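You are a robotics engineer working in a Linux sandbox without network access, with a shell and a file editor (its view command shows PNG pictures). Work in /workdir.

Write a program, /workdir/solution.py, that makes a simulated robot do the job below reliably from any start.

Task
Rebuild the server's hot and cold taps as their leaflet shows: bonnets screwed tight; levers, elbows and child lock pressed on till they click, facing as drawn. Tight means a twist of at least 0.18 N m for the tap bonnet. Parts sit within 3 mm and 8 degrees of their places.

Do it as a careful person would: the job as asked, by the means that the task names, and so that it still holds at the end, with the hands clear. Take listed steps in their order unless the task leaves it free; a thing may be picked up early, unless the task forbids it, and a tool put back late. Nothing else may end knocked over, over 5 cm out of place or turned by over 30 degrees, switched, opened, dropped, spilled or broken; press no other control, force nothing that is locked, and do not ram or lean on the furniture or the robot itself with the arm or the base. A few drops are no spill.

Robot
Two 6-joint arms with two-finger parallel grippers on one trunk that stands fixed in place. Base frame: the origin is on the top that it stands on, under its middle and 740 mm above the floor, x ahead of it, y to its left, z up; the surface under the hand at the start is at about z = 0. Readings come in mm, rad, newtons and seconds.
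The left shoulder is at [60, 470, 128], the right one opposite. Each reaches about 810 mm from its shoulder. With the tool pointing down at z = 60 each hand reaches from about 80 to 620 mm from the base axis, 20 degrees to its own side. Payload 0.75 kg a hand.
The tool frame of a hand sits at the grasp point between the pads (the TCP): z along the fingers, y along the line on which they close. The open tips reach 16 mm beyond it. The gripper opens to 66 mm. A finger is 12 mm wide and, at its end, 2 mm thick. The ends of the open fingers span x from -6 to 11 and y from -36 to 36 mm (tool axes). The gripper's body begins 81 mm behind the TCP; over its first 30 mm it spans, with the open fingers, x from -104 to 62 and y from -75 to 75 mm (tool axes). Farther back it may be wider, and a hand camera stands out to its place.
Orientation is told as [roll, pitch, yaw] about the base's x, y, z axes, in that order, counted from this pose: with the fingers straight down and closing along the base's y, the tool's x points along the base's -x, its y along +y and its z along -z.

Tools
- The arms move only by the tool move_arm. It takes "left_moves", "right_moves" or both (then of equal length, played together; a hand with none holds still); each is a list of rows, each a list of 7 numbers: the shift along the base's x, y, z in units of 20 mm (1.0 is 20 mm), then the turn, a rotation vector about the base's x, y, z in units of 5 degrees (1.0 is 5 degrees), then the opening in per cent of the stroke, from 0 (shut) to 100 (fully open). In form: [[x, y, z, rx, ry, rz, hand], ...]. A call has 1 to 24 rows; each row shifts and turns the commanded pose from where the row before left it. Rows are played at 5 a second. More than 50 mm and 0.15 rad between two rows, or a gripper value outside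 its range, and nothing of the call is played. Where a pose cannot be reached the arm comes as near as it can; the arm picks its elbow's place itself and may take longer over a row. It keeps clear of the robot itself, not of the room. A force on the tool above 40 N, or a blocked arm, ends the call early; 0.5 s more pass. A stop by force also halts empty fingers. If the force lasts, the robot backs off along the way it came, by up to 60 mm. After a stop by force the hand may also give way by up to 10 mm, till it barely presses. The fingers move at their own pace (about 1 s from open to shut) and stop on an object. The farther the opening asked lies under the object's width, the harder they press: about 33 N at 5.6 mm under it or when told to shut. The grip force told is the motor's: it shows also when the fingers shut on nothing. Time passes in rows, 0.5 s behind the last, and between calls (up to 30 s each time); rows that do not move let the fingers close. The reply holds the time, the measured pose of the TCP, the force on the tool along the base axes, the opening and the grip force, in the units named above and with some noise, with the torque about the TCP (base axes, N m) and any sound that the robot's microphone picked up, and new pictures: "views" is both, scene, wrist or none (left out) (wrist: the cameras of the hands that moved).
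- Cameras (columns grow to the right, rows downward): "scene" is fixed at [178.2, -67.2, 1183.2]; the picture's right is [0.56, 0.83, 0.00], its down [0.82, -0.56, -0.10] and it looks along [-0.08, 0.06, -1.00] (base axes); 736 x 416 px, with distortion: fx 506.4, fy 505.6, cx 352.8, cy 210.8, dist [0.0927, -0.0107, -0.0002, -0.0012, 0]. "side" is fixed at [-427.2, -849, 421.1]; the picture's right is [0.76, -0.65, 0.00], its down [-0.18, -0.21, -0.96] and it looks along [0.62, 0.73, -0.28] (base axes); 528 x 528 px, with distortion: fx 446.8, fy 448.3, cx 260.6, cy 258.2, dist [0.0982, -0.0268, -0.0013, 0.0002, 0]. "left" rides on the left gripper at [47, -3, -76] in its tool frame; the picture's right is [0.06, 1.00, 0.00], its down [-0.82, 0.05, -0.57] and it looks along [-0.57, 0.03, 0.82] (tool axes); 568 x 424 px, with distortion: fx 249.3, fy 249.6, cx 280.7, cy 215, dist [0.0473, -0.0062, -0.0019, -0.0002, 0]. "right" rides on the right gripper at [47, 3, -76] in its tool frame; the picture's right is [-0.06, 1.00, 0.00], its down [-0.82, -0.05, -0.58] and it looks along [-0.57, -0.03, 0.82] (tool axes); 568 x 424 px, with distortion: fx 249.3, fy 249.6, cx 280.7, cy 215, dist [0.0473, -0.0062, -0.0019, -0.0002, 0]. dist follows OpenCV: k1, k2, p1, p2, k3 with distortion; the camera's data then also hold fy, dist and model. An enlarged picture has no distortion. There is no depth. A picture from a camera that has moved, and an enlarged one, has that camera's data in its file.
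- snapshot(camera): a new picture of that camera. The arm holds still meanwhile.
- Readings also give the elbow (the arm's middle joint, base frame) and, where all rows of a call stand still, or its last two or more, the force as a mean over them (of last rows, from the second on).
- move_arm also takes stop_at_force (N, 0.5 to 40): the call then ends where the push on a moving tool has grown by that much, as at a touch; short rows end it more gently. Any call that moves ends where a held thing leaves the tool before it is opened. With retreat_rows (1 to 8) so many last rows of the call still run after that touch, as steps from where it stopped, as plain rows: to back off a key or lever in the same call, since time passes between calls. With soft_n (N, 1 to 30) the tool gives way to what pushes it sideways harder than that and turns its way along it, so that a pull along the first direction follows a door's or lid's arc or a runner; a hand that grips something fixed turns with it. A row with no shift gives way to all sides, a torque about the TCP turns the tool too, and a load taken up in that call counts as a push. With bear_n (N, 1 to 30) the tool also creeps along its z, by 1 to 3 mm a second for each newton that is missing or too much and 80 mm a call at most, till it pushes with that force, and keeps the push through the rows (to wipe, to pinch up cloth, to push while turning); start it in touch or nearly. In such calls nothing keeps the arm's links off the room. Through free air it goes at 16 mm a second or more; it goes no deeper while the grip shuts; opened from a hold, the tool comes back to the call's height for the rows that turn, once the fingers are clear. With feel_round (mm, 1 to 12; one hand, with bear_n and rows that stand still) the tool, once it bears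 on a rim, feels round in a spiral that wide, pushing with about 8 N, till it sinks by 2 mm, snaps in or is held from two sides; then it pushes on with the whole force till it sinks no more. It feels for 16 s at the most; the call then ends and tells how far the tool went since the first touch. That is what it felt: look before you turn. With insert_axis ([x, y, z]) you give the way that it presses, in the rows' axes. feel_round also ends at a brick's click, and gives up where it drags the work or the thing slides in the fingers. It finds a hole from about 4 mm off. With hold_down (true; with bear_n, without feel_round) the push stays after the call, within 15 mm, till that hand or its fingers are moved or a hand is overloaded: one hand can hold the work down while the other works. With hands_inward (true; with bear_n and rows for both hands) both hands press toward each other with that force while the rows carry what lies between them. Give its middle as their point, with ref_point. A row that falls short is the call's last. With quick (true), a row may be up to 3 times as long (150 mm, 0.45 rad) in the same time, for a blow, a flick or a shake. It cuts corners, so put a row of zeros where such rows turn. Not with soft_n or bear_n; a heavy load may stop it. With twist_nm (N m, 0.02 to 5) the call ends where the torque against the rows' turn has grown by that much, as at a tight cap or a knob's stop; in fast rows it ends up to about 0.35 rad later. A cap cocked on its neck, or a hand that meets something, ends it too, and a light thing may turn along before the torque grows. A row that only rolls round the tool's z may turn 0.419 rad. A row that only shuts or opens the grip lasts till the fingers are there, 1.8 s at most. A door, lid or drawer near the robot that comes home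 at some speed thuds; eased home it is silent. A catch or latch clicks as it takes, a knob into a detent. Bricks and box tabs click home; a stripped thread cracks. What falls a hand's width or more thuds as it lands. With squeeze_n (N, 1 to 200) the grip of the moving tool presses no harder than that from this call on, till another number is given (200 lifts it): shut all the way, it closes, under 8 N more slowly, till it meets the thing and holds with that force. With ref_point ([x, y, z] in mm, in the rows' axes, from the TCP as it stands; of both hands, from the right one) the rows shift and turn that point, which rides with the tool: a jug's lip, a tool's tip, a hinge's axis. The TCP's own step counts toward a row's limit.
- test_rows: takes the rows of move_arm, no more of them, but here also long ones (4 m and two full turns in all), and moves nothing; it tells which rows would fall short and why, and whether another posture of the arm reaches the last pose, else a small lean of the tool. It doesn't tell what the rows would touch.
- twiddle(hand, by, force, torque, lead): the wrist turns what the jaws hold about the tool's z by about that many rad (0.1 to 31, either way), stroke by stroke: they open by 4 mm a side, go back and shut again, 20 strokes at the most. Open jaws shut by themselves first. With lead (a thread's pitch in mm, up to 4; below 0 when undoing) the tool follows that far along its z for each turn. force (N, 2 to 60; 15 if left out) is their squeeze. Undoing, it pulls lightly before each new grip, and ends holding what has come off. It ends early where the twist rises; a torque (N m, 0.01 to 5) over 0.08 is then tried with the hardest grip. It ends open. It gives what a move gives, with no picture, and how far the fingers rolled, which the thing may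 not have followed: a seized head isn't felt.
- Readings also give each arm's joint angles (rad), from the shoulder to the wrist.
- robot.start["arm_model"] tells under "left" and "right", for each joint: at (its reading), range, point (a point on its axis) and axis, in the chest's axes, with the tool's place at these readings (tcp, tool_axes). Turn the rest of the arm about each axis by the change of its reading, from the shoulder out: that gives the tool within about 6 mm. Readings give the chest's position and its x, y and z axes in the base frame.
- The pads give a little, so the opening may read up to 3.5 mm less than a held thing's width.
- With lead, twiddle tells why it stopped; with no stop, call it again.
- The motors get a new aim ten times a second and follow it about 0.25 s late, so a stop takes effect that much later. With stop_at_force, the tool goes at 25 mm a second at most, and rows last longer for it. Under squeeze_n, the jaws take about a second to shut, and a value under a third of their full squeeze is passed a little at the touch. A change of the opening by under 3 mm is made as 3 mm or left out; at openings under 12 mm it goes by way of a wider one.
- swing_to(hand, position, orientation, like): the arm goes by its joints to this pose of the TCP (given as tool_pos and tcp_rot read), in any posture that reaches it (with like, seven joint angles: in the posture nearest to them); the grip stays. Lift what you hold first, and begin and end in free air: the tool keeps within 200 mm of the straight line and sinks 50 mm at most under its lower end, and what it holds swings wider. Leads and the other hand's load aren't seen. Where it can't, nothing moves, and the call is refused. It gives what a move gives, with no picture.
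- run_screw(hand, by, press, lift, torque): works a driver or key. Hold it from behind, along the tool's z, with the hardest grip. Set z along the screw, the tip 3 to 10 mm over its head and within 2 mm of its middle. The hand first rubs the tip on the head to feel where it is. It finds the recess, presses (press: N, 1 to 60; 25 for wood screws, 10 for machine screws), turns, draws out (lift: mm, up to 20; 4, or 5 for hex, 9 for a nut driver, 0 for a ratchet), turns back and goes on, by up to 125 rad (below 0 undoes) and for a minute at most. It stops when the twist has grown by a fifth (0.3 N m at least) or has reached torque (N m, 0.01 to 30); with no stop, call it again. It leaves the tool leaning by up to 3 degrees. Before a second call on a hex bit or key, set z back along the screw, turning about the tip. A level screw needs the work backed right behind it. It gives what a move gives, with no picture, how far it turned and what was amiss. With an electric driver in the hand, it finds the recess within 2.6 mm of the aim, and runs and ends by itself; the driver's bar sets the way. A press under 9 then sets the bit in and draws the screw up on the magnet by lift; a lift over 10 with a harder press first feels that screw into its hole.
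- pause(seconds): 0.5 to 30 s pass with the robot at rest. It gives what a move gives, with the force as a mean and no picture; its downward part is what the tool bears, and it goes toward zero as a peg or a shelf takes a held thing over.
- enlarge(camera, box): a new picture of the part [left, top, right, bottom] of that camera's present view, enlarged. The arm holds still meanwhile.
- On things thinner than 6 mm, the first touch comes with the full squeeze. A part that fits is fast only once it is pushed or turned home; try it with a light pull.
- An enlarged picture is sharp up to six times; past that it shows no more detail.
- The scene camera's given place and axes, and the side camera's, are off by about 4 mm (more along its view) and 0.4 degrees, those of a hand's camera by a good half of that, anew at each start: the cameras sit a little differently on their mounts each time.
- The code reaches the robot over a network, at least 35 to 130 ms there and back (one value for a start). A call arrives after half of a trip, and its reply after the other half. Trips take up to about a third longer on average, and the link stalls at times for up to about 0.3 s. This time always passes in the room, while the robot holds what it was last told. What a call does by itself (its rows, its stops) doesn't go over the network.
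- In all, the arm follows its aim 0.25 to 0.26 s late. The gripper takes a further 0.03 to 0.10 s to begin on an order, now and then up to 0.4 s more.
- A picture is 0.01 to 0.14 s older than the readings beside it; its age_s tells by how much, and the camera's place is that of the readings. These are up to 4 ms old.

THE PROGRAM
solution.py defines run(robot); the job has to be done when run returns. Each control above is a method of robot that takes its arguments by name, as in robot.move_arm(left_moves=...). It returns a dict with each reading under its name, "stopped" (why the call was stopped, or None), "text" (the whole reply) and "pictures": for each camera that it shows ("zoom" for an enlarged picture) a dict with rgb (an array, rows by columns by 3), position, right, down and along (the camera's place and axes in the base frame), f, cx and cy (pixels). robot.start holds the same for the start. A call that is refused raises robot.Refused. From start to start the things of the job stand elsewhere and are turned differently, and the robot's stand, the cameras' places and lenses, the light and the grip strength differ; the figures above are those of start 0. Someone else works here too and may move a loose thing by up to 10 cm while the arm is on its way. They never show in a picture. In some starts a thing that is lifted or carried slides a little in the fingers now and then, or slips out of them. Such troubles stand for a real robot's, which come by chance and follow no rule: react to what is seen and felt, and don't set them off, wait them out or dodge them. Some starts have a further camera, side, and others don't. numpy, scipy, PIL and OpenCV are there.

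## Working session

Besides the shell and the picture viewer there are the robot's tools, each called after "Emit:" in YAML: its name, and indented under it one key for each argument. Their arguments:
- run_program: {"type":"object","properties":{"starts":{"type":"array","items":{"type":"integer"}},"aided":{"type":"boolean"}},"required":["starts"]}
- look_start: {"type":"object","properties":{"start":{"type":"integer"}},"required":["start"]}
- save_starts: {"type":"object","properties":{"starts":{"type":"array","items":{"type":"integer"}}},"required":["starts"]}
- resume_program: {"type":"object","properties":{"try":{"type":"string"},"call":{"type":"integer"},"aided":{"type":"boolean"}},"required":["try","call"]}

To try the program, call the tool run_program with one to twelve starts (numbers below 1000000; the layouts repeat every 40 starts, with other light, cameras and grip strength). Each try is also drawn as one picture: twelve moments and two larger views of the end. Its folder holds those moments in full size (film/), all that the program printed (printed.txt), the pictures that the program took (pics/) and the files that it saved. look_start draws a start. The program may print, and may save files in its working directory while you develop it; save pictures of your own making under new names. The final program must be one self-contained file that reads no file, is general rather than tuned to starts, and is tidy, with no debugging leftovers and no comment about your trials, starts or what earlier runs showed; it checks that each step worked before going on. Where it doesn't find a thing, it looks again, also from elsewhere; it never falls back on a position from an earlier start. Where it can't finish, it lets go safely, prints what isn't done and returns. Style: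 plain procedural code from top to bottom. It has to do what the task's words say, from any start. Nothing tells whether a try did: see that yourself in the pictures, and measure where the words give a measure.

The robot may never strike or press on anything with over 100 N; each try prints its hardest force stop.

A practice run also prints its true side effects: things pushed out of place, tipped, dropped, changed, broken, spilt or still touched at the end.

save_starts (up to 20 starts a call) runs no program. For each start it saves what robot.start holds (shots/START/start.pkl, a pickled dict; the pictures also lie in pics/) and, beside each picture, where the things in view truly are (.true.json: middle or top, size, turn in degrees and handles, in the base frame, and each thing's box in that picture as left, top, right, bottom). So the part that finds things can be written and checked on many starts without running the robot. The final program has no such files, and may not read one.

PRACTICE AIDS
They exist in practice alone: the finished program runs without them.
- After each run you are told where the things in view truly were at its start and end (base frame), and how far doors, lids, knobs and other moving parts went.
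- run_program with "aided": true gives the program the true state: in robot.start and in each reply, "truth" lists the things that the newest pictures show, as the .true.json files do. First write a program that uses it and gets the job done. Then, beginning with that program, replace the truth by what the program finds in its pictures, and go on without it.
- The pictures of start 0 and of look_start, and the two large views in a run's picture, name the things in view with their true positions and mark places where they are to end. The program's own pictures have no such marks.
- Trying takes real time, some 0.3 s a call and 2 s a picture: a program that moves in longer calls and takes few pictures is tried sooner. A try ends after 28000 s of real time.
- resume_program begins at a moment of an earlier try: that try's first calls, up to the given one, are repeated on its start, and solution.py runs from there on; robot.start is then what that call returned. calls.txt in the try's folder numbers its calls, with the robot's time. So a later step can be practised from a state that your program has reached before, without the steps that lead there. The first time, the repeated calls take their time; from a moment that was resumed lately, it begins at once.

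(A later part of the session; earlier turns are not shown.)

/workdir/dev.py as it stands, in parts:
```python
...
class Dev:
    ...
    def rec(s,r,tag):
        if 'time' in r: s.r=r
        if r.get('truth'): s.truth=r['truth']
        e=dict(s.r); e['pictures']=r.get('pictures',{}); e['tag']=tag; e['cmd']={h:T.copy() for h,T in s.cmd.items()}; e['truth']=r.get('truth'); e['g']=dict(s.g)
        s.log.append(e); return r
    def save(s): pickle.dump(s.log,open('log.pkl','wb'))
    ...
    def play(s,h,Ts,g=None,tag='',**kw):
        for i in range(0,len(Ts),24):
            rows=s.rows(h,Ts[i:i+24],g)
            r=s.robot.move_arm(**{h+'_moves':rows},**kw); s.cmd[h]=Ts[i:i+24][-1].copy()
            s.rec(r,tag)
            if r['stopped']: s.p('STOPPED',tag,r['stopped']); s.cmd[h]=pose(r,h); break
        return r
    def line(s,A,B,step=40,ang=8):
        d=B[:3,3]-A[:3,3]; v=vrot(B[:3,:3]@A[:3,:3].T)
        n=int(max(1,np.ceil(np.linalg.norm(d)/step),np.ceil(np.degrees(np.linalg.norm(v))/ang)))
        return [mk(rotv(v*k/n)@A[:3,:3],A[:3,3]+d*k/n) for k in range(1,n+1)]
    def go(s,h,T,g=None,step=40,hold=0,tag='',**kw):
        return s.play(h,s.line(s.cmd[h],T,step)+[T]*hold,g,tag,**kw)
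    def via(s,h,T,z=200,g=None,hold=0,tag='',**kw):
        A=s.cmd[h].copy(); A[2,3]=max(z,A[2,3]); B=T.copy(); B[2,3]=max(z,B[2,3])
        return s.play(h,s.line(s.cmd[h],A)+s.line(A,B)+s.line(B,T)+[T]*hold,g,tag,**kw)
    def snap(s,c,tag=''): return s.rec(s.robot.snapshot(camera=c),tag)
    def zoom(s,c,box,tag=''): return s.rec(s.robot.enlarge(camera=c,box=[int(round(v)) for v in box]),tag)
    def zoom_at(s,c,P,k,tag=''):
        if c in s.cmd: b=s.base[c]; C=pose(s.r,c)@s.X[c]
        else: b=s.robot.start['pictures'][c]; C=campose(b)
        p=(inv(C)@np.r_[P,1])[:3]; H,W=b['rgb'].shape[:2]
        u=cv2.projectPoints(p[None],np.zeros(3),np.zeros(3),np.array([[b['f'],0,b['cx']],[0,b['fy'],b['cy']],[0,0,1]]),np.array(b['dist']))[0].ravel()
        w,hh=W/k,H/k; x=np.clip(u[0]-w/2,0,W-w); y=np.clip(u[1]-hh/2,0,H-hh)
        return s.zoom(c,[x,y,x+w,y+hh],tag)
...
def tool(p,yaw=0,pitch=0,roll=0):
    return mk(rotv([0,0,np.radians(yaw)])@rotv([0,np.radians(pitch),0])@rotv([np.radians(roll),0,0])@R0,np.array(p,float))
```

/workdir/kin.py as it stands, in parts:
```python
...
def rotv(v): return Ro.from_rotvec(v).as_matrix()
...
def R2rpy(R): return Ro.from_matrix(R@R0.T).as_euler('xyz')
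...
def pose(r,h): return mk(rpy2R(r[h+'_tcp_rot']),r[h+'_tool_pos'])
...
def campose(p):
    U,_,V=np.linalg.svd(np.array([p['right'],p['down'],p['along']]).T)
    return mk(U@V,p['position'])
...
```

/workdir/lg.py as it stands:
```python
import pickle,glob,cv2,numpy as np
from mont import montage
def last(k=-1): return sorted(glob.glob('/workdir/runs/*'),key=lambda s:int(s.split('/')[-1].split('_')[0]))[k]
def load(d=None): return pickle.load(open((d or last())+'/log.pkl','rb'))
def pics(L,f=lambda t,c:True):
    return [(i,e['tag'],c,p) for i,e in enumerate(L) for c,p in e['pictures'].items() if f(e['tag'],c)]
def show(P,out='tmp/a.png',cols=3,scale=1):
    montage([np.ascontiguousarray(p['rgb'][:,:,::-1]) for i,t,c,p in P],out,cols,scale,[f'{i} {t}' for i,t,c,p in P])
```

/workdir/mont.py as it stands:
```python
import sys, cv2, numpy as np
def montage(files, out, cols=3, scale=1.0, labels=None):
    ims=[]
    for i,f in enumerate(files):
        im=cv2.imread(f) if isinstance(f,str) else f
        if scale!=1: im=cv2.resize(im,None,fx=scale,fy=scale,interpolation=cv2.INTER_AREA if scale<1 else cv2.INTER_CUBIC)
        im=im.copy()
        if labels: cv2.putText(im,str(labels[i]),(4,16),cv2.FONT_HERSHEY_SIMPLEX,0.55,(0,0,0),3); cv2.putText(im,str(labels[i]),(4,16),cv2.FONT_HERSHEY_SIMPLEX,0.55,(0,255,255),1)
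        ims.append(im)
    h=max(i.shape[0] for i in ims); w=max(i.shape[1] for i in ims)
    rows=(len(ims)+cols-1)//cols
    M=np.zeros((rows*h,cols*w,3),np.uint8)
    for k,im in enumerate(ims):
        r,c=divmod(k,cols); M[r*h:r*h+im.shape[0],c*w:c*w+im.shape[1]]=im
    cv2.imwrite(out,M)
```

View /workdir/tmp/b.png

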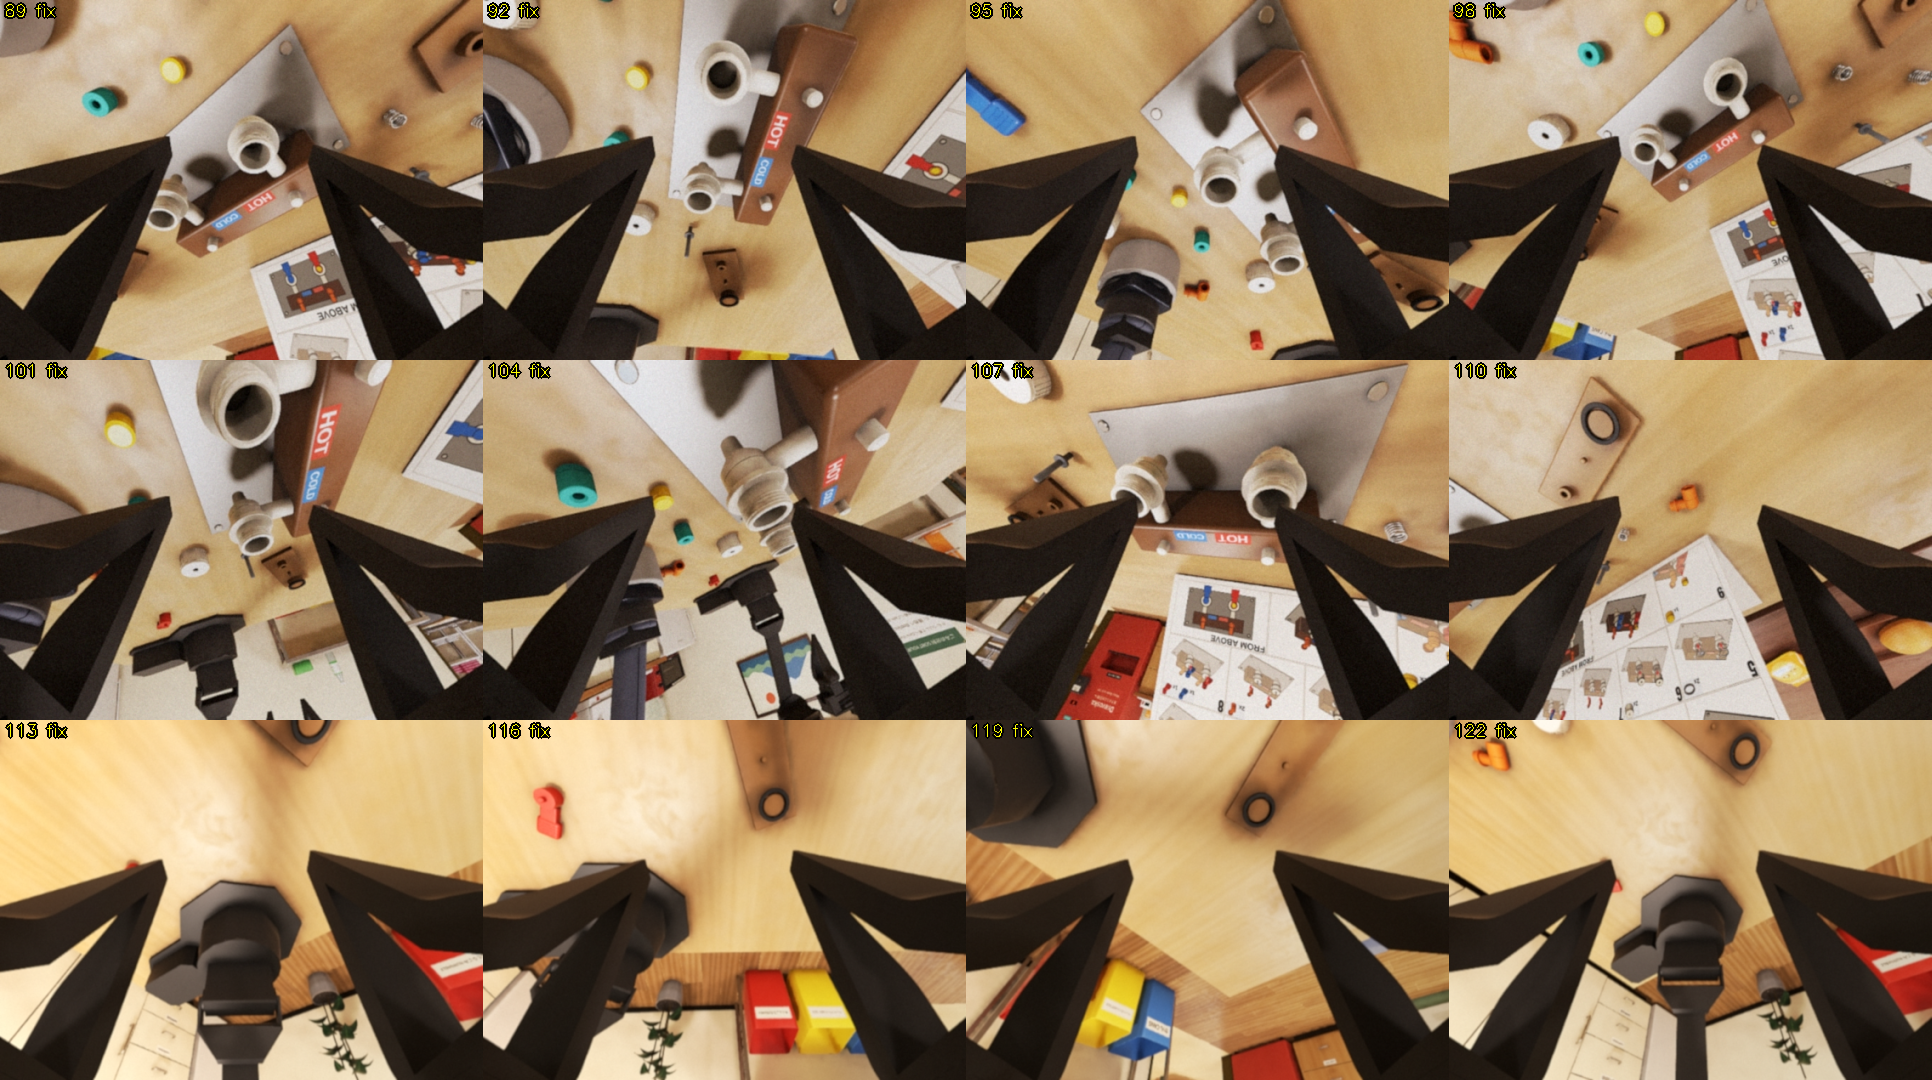

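```bash
cd /workdir; python3 -c "
from kin import *
import json
def cam(n): return json.load(open(f'runs/003_start0/pics/{n}_zoom.json'))
A=cam('008');B=cam('006')
def ray(c,u):
    T=campose(c); d=T[:3,:3]@np.array([(u[0]-c['cx'])/c['f'],(u[1]-c['cy'])/c['f'],1]); return T[:3,3],d/np.linalg.norm(d)
def tri(a,b):
    M=0;v=0
    for o,d in (ray(A,(a[0]-736,a[1])),ray(B,(b[0]-1056,b[1]-528))):
        P=np.eye(3)-np.outer(d,d); M=M+P; v=v+P@o
    return np.linalg.solve(M,v)
def pl(a,z):
    o,d=ray(A,(a[0]-736,a[1])); return o+d*(z-o[2])/d[2]
for n,a,b in [('tapH',(1158,117),(1261,654)),('tapC',(1019,212),(1358,694)),('postH',(1219,208),(1345,645)),('postC',(1082,302),(1444,682)),('pl',(1201,19),(1154,763)),('pl',(1009,402),(1560,822)),('sc',(1196,41),(1177,761)),('sc',(1016,379),(1534,815)),('sc',(916,230),(1383,862)),('cup',(935,85),(1218,837)),('bon',(806,213),(1371,882)),('stem',(852,322),(1495,802)),('but',(1046,52),(1185,802)),('HOT',(1164,219),(1358,676)),('man',(1044,361),(1505,712))]: print(n,tri(a,b))
for n,z,pts in [('plate',4,[(1201,19),(1319,192),(1009,402),(893,225)]),('hot',60,[(1181,196),(1191,213),(1147,243),(1136,224)]),('cold',60,[(1126,232),(1137,249),(1093,280),(1082,261)]),('man',60,[(1245,145),(1283,198),(1044,361),(1005,304)])]:
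    print(n,np.array([pl(p,z) for p in pts]).ravel())
"
python3 -c "
import cv2
im=cv2.imread('runs/003_start0/pics/006_zoom.png')
cv2.imwrite('tmp/a.png',cv2.resize(im[90:310,150:470],None,fx=4,fy=4,interpolation=cv2.INTER_CUBIC))"; cat runs/003_start0/pics/006_zoom.json
```

```text
tapH [187.85  87.7   81.72]
tapC [187.71  -9.05  81.23]
postH [250.15  88.25  75.12]
postC [250.28  -7.63  74.98]
pl [152.86 156.01   2.55]
pl [280.13 -74.82   1.68]
sc [162.53 145.15   4.64]
sc [270.69 -63.39   4.9 ]
sc [162.25 -63.53   5.59]
cup [96.13 -4.87 19.03]
bon [ 117.1  -113.01   23.15]
stem [ 187.12 -125.27   52.06]
but [117.2   63.11  13.54]
HOT [238.28  59.47  64.71]
man [266.18 -43.95  62.8 ]
plate [156.08 153.65   4.   284.38 152.3    4.   282.57 -77.05   4.   154.31 -75.37   4.  ]
hot [235.96  73.78  60.   247.36  72.94  60.   247.25  41.72  60.   234.58  42.71  60.  ]
cold [235.13  35.23  60.   246.84  34.91  60.   247.21   3.48  60.   234.57   4.43  60.  ]
man [232.55 121.88  60.   270.38 122.44  60.   269.64 -46.54  60.   229.9  -46.73  60.  ]
{"position": [-427.2, -849.0, 421.1], "right": [0.7626, -0.6468, 0.0], "down": [-0.1813, -0.2137, -0.9599], "along": [0.6209, 0.7321, -0.2803], "f": 1973.6, "cx": 442.1, "cy": 102.3, "age_s": 0.099}
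```

View /workdir/tmp/a.png

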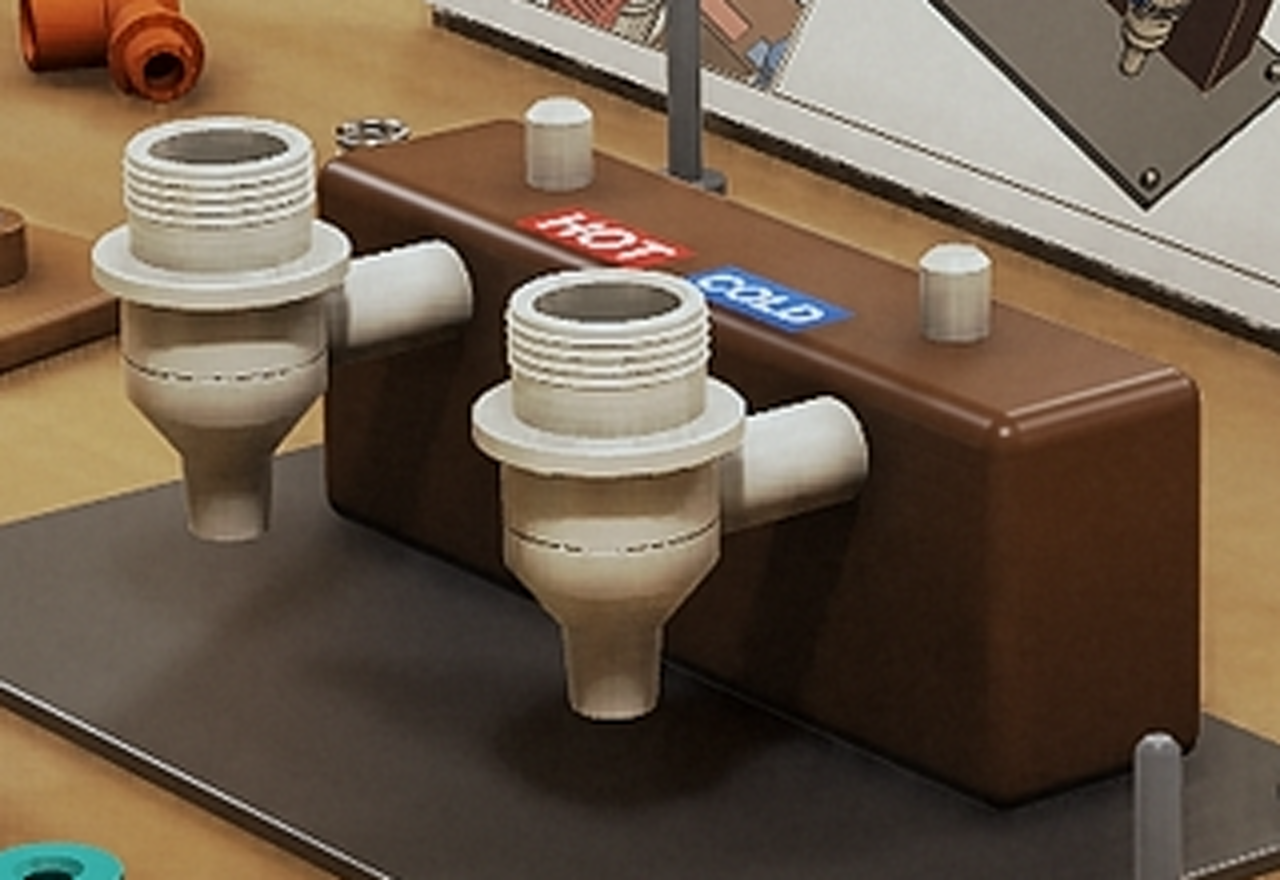

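```bash
cd /workdir; python3 - <<'E'
import re
s=open('dev.py').read()
s=s.replace("""            if r['stopped']: s.p('STOPPED',tag,r['stopped']); s.cmd[h]=pose(r,h); break
""","""            if r['stopped']: s.p('STOPPED',tag,r['stopped']); s.cmd[h]=pose(r,h); break
            if 'out of reach' in r['text']:
                s.p('SHORT',tag,extra(r)); s.swing(h,pose(r,h)); break
""")
s=s.replace("""    def line(s""","""    def swing(s,h,T,tag='swing'):
        try:
            r=s.robot.swing_to(hand=h,position=[float(v) for v in T[:3,3]],orientation=[float(v) for v in R2rpy(T[:3,:3])],like=s.r[h+'_joint angles'])
            s.cmd[h]=T.copy(); s.rec(r,tag); return r
        except s.robot.Refused as e: s.p('REFUSED',e); s.cmd[h]=pose(s.r,h)
    def line(s""")
s+='''
def extra(r): return [l for l in r['text'].split('\\n') if not l.startswith(('left_','right_','chest','time','left joints','right joints'))]
'''
open('dev.py','w').write(s)
E
cat > solution.py <<'E'
import sys; sys.path.insert(0,'/workdir')
from dev import *
def run(robot):
    D=Dev(robot); rng=np.random.default_rng(1)
    try:
        D.via('left',tool([300,400,200]),220); D.via('right',tool([300,-400,200]),220)
        D.zoom_at('scene',[230,30,50],3.5,'scene fix')
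        for h,s in (('left',1),('right',-1)):
            D.go(h,tool([250,s*380,120],s*-30))
            for g in (100,70,40,15,0,100):
                D.go(h,D.cmd[h],g=g,hold=1); D.zoom(h,[142,80,426,292],'finger')
            for k,(p,y,pi,ro) in enumerate([([170,60,150],0,0,0),([190,60,150],-40,0,0),([200,70,150],-80,0,0),([170,20,230],-30,0,0),([190,-30,140],-50,0,0),([190,20,140],-60,-25,0),([220,100,120],-80,-40,0),([170,60,140],30,0,-20),([200,160,160],-90,0,0),([250,250,250],-120,-15,0),([80,200,200],-45,-15,0),([330,170,160],-140,0,0)]):
                T=tool(np.array(p)*[1,s,1]+[0,20,0],s*y,pi,s*ro)
                if k==0: D.via(h,T,180,hold=2)
                else: D.go(h,T,hold=2)
                D.snap(h,'fix'); D.zoom(h,[106,0,462,266],'fix')
            T=tool([190,s*40+20,170],s*-50)
            D.go(h,T,hold=2)
            for k in range(3):
                t=D.r['time']; T2=T.copy(); T2[:3,3]+=rng.normal(size=3)*[0,3,30][k]; r=D.swing(h,T2); D.p('swing',r['time']-t,pose(r,h)[:3,3]-T2[:3,3],extra(r))
            for k in range(25):
                T2=T.copy(); T2[:3,3]+=rng.normal(size=3)*[1,4,12][k%3]; T2[:3,:3]=rotv(rng.normal(size=3)*[0.004,0.015,0.03][k%3])@T[:3,:3]
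                D.go(h,T2,hold=1,tag='rand')
            D.via(h,tool([300,s*400,200]),200)
        D.go('left',tool([280,100,200],0)); D.go('right',tool([280,-130,170],90,-55),hold=2); D.zoom_at('right',[280,100,230],1.6,'grip')
        for y in (-45,-90,-135):
            D.go('left',tool([280,100,200],y),hold=2); D.zoom_at('right',[280,100,230],2.2,'grip'); D.zoom_at('side',[280,100,280],4,'grip')
        D.go('left',tool([280,100,200],0),g=10,hold=2); D.zoom_at('right',[280,100,210],4,'grip')
    finally: D.save()
E
```

```text
(no output)
```

Emit:
run_program:
  starts: [0,4,7]

```text
start 0: the program ran to its end; ended at 182 s after 175 calls; force stops 0; side effects: none; picture: runs/006_start0/film.png
truly, at the start (base frame, mm): valve cup middle [96.0, 118.0, 10.0], turned -171.0 degrees; valve stem middle [361.0, 198.0, 26.0], turned 149.0 degrees; valve spring middle [339.0, 261.0, 8.0], turned 134.0 degrees; sealing ring middle [232.0, 350.0, 21.0], turned -78.0 degrees; valve cup middle [100.0, -5.0, 10.0], turned 144.0 degrees; valve stem middle [191.0, -127.0, 26.0], turned -122.0 degrees; valve spring middle [279.0, 195.0, 8.0], turned -139.0 degrees; sealing ring middle [286.0, -285.0, 21.0], turned -69.0 degrees; tap bonnet middle [28.0, 94.0, 12.0], turned 93.0 degrees; red tap lever middle [6.0, -300.0, 13.0], turned -27.0 degrees; inlet elbow middle [350.0, 362.0, 8.0], turned -113.0 degrees; tap bonnet middle [121.0, -113.0, 12.0], turned -75.0 degrees; blue tap lever middle [45.0, 306.0, 10.0], turned -4.0 degrees; inlet elbow middle [22.0, -90.0, 8.0], turned 131.0 degrees; child lock button middle [121.0, 62.0, 7.0], turned 55.0 degrees; tap parts block middle [242.0, 303.0, 10.0], turned -78.0 degrees
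truly, at the end (base frame, mm): valve cup middle [96.0, 118.0, 10.0], turned -171.0 degrees; valve stem middle [361.0, 198.0, 26.0], turned 149.0 degrees; valve spring middle [339.0, 261.0, 8.0], turned 134.0 degrees; sealing ring middle [232.0, 350.0, 21.0], turned -78.0 degrees; valve cup middle [100.0, -5.0, 10.0], turned 144.0 degrees; valve stem middle [191.0, -127.0, 26.0], turned -122.0 degrees; valve spring middle [279.0, 195.0, 8.0], turned -139.0 degrees; sealing ring middle [286.0, -285.0, 21.0], turned -69.0 degrees; tap bonnet middle [28.0, 94.0, 12.0], turned 93.0 degrees; red tap lever middle [6.0, -300.0, 13.0], turned -27.0 degrees; inlet elbow middle [350.0, 362.0, 8.0], turned -113.0 degrees; tap bonnet middle [121.0, -113.0, 12.0], turned -75.0 degrees; blue tap lever middle [45.0, 306.0, 10.0], turned -4.0 degrees; inlet elbow middle [22.0, -90.0, 8.0], turned 131.0 degrees; child lock button middle [121.0, 62.0, 7.0], turned 55.0 degrees; tap parts block middle [269.0, -240.0, 10.0], turned -69.0 degrees

start 4: the program ran to its end; ended at 177 s after 175 calls; force stops 0; side effects: none; picture: runs/006_start4/film.png
truly, at the start (base frame, mm): valve cup middle [261.0, 472.0, 10.0], turned 94.0 degrees; valve stem middle [305.0, -2.0, 30.0], turned 51.0 degrees; valve spring middle [388.0, 302.0, 8.0], turned 78.0 degrees; sealing ring middle [317.0, 389.0, 21.0], turned -84.0 degrees; valve cup middle [381.0, 97.0, 10.0], turned -81.0 degrees; valve stem middle [196.0, -155.0, 26.0], turned 70.0 degrees; valve spring middle [132.0, 126.0, 8.0], turned 4.0 degrees; sealing ring middle [267.0, -215.0, 21.0], turned -115.0 degrees; tap bonnet middle [115.0, 198.0, 12.0], turned 4.0 degrees; red tap lever middle [184.0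, -54.0, 13.0], turned 78.0 degrees; inlet elbow middle [89.0, 94.0, 8.0], turned 177.0 degrees; tap bonnet middle [137.0, -288.0, 12.0], turned -3.0 degrees; blue tap lever middle [375.0, 155.0, 10.0], turned 84.0 degrees; inlet elbow middle [60.0, -156.0, 8.0], turned 38.0 degrees; child lock button middle [102.0, -82.0, 7.0], turned 135.0 degrees; tap parts block middle [322.0, 341.0, 10.0], turned -84.0 degrees
truly, at the end (base frame, mm): valve cup middle [261.0, 472.0, 10.0], turned 94.0 degrees; valve stem middle [305.0, -2.0, 30.0], turned 51.0 degrees; valve spring middle [388.0, 302.0, 8.0], turned 78.0 degrees; sealing ring middle [317.0, 389.0, 21.0], turned -84.0 degrees; valve cup middle [381.0, 97.0, 10.0], turned -81.0 degrees; valve stem middle [196.0, -155.0, 26.0], turned 70.0 degrees; valve spring middle [132.0, 126.0, 8.0], turned 4.0 degrees; sealing ring middle [267.0, -215.0, 21.0], turned -115.0 degrees; tap bonnet middle [115.0, 198.0, 12.0], turned 4.0 degrees; red tap lever middle [184.0, -54.0, 13.0], turned 78.0 degrees; inlet elbow middle [89.0, 94.0, 8.0], turned 177.0 degrees; tap bonnet middle [137.0, -288.0, 12.0], turned -3.0 degrees; blue tap lever middle [375.0, 155.0, 10.0], turned 84.0 degrees; inlet elbow middle [60.0, -156.0, 8.0], turned 38.0 degrees; child lock button middle [102.0, -82.0, 7.0], turned 135.0 degrees; tap parts block middle [287.0, -172.0, 10.0], turned -115.0 degrees

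start 7: the program ran to its end; ended at 182 s after 175 calls; force stops 0; side effects: none; picture: runs/006_start7/film.png
truly, at the start (base frame, mm): valve cup middle [66.0, 206.0, 10.0], turned 124.0 degrees; valve stem middle [314.0, 200.0, 26.0], turned -116.0 degrees; valve spring middle [209.0, 404.0, 8.0], turned -6.0 degrees; sealing ring middle [342.0, 362.0, 21.0], turned -97.0 degrees; valve cup middle [171.0, -272.0, 10.0], turned -142.0 degrees; valve stem middle [374.0, -46.0, 26.0], turned 0.0 degrees; valve spring middle [62.0, -269.0, 8.0], turned -26.0 degrees; sealing ring middle [296.0, -256.0, 21.0], turned -92.0 degrees; tap bonnet middle [108.0, 75.0, 12.0], turned -32.0 degrees; red tap lever middle [14.0, -160.0, 13.0], turned 107.0 degrees; inlet elbow middle [381.0, 142.0, 8.0], turned -23.0 degrees; tap bonnet middle [233.0, -385.0, 12.0], turned -156.0 degrees; blue tap lever middle [202.0, 316.0, 10.0], turned -126.0 degrees; inlet elbow middle [421.0, -132.0, 8.0], turned 164.0 degrees; child lock button middle [147.0, -98.0, 7.0], turned -65.0 degrees; tap parts block middle [337.0, 314.0, 10.0], turned -97.0 degrees
truly, at the end (base frame, mm): valve cup middle [66.0, 206.0, 10.0], turned 124.0 degrees; valve stem middle [314.0, 200.0, 26.0], turned -116.0 degrees; valve spring middle [209.0, 404.0, 8.0], turned -6.0 degrees; sealing ring middle [342.0, 362.0, 21.0], turned -97.0 degrees; valve cup middle [171.0, -272.0, 10.0], turned -142.0 degrees; valve stem middle [374.0, -46.0, 26.0], turned 0.0 degrees; valve spring middle [62.0, -269.0, 8.0], turned -26.0 degrees; sealing ring middle [296.0, -256.0, 21.0], turned -92.0 degrees; tap bonnet middle [108.0, 75.0, 12.0], turned -32.0 degrees; red tap lever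 middle [14.0, -160.0, 13.0], turned 107.0 degrees; inlet elbow middle [381.0, 142.0, 8.0], turned -23.0 degrees; tap bonnet middle [233.0, -385.0, 12.0], turned -156.0 degrees; blue tap lever middle [202.0, 316.0, 10.0], turned -126.0 degrees; inlet elbow middle [421.0, -132.0, 8.0], turned 164.0 degrees; child lock button middle [147.0, -98.0, 7.0], turned -65.0 degrees; tap parts block middle [298.0, -208.0, 10.0], turned -92.0 degrees
```

```bash
cd /workdir; for d in $(ls -d runs/* | tail -3); do cut -c1-250 $d/out.txt; done; python3 -c "
from lg import *
L=load(last(-3))
show(pics(L,lambda t,c:t=='grip')+pics(L,lambda t,c:t=='finger')[:4],'tmp/a.png',4,0.85)"
```

```text
swing 0.7999999999999972 [-0.5  2.5 -5.4] []
swing 0.8999999999999986 [ 1.91 -0.32 -7.24] []
swing 0.9000000000000057 [  2.61  -2.33 -14.84] []
swing 0.8000000000000114 [-1.2  0.1 -3.3] []
swing 0.799999999999983 [ 0.49 -1.19 -5.5 ] []
swing 1.5 [-1.51 -1.27 -7.98] []
swing 0.7999999999999972 [-1.1  2.5 -5.6] []
swing 0.8000000000000043 [ 1.31 -0.52 -6.94] []
swing 0.8999999999999986 [  2.61  -2.93 -16.54] []
swing 0.700000000000017 [-1.6 -1.4 -5.6] []
swing 0.8999999999999773 [ 0.69 -2.29 -7.2 ] []
swing 1.3000000000000114 [-0.81 -0.97 -8.08] []
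swing 0.8000000000000043 [-1.9  1.5 -4.9] []
swing 0.7999999999999972 [ 1.61 -1.32 -6.34] []
swing 0.8999999999999986 [  2.31  -3.13 -14.94] []
swing 0.799999999999983 [-1.1 -1.5 -5.6] []
swing 0.9000000000000057 [ 0.79 -2.29 -8.2 ] []
swing 1.3000000000000114 [-1.51 -1.07 -7.78] []
```

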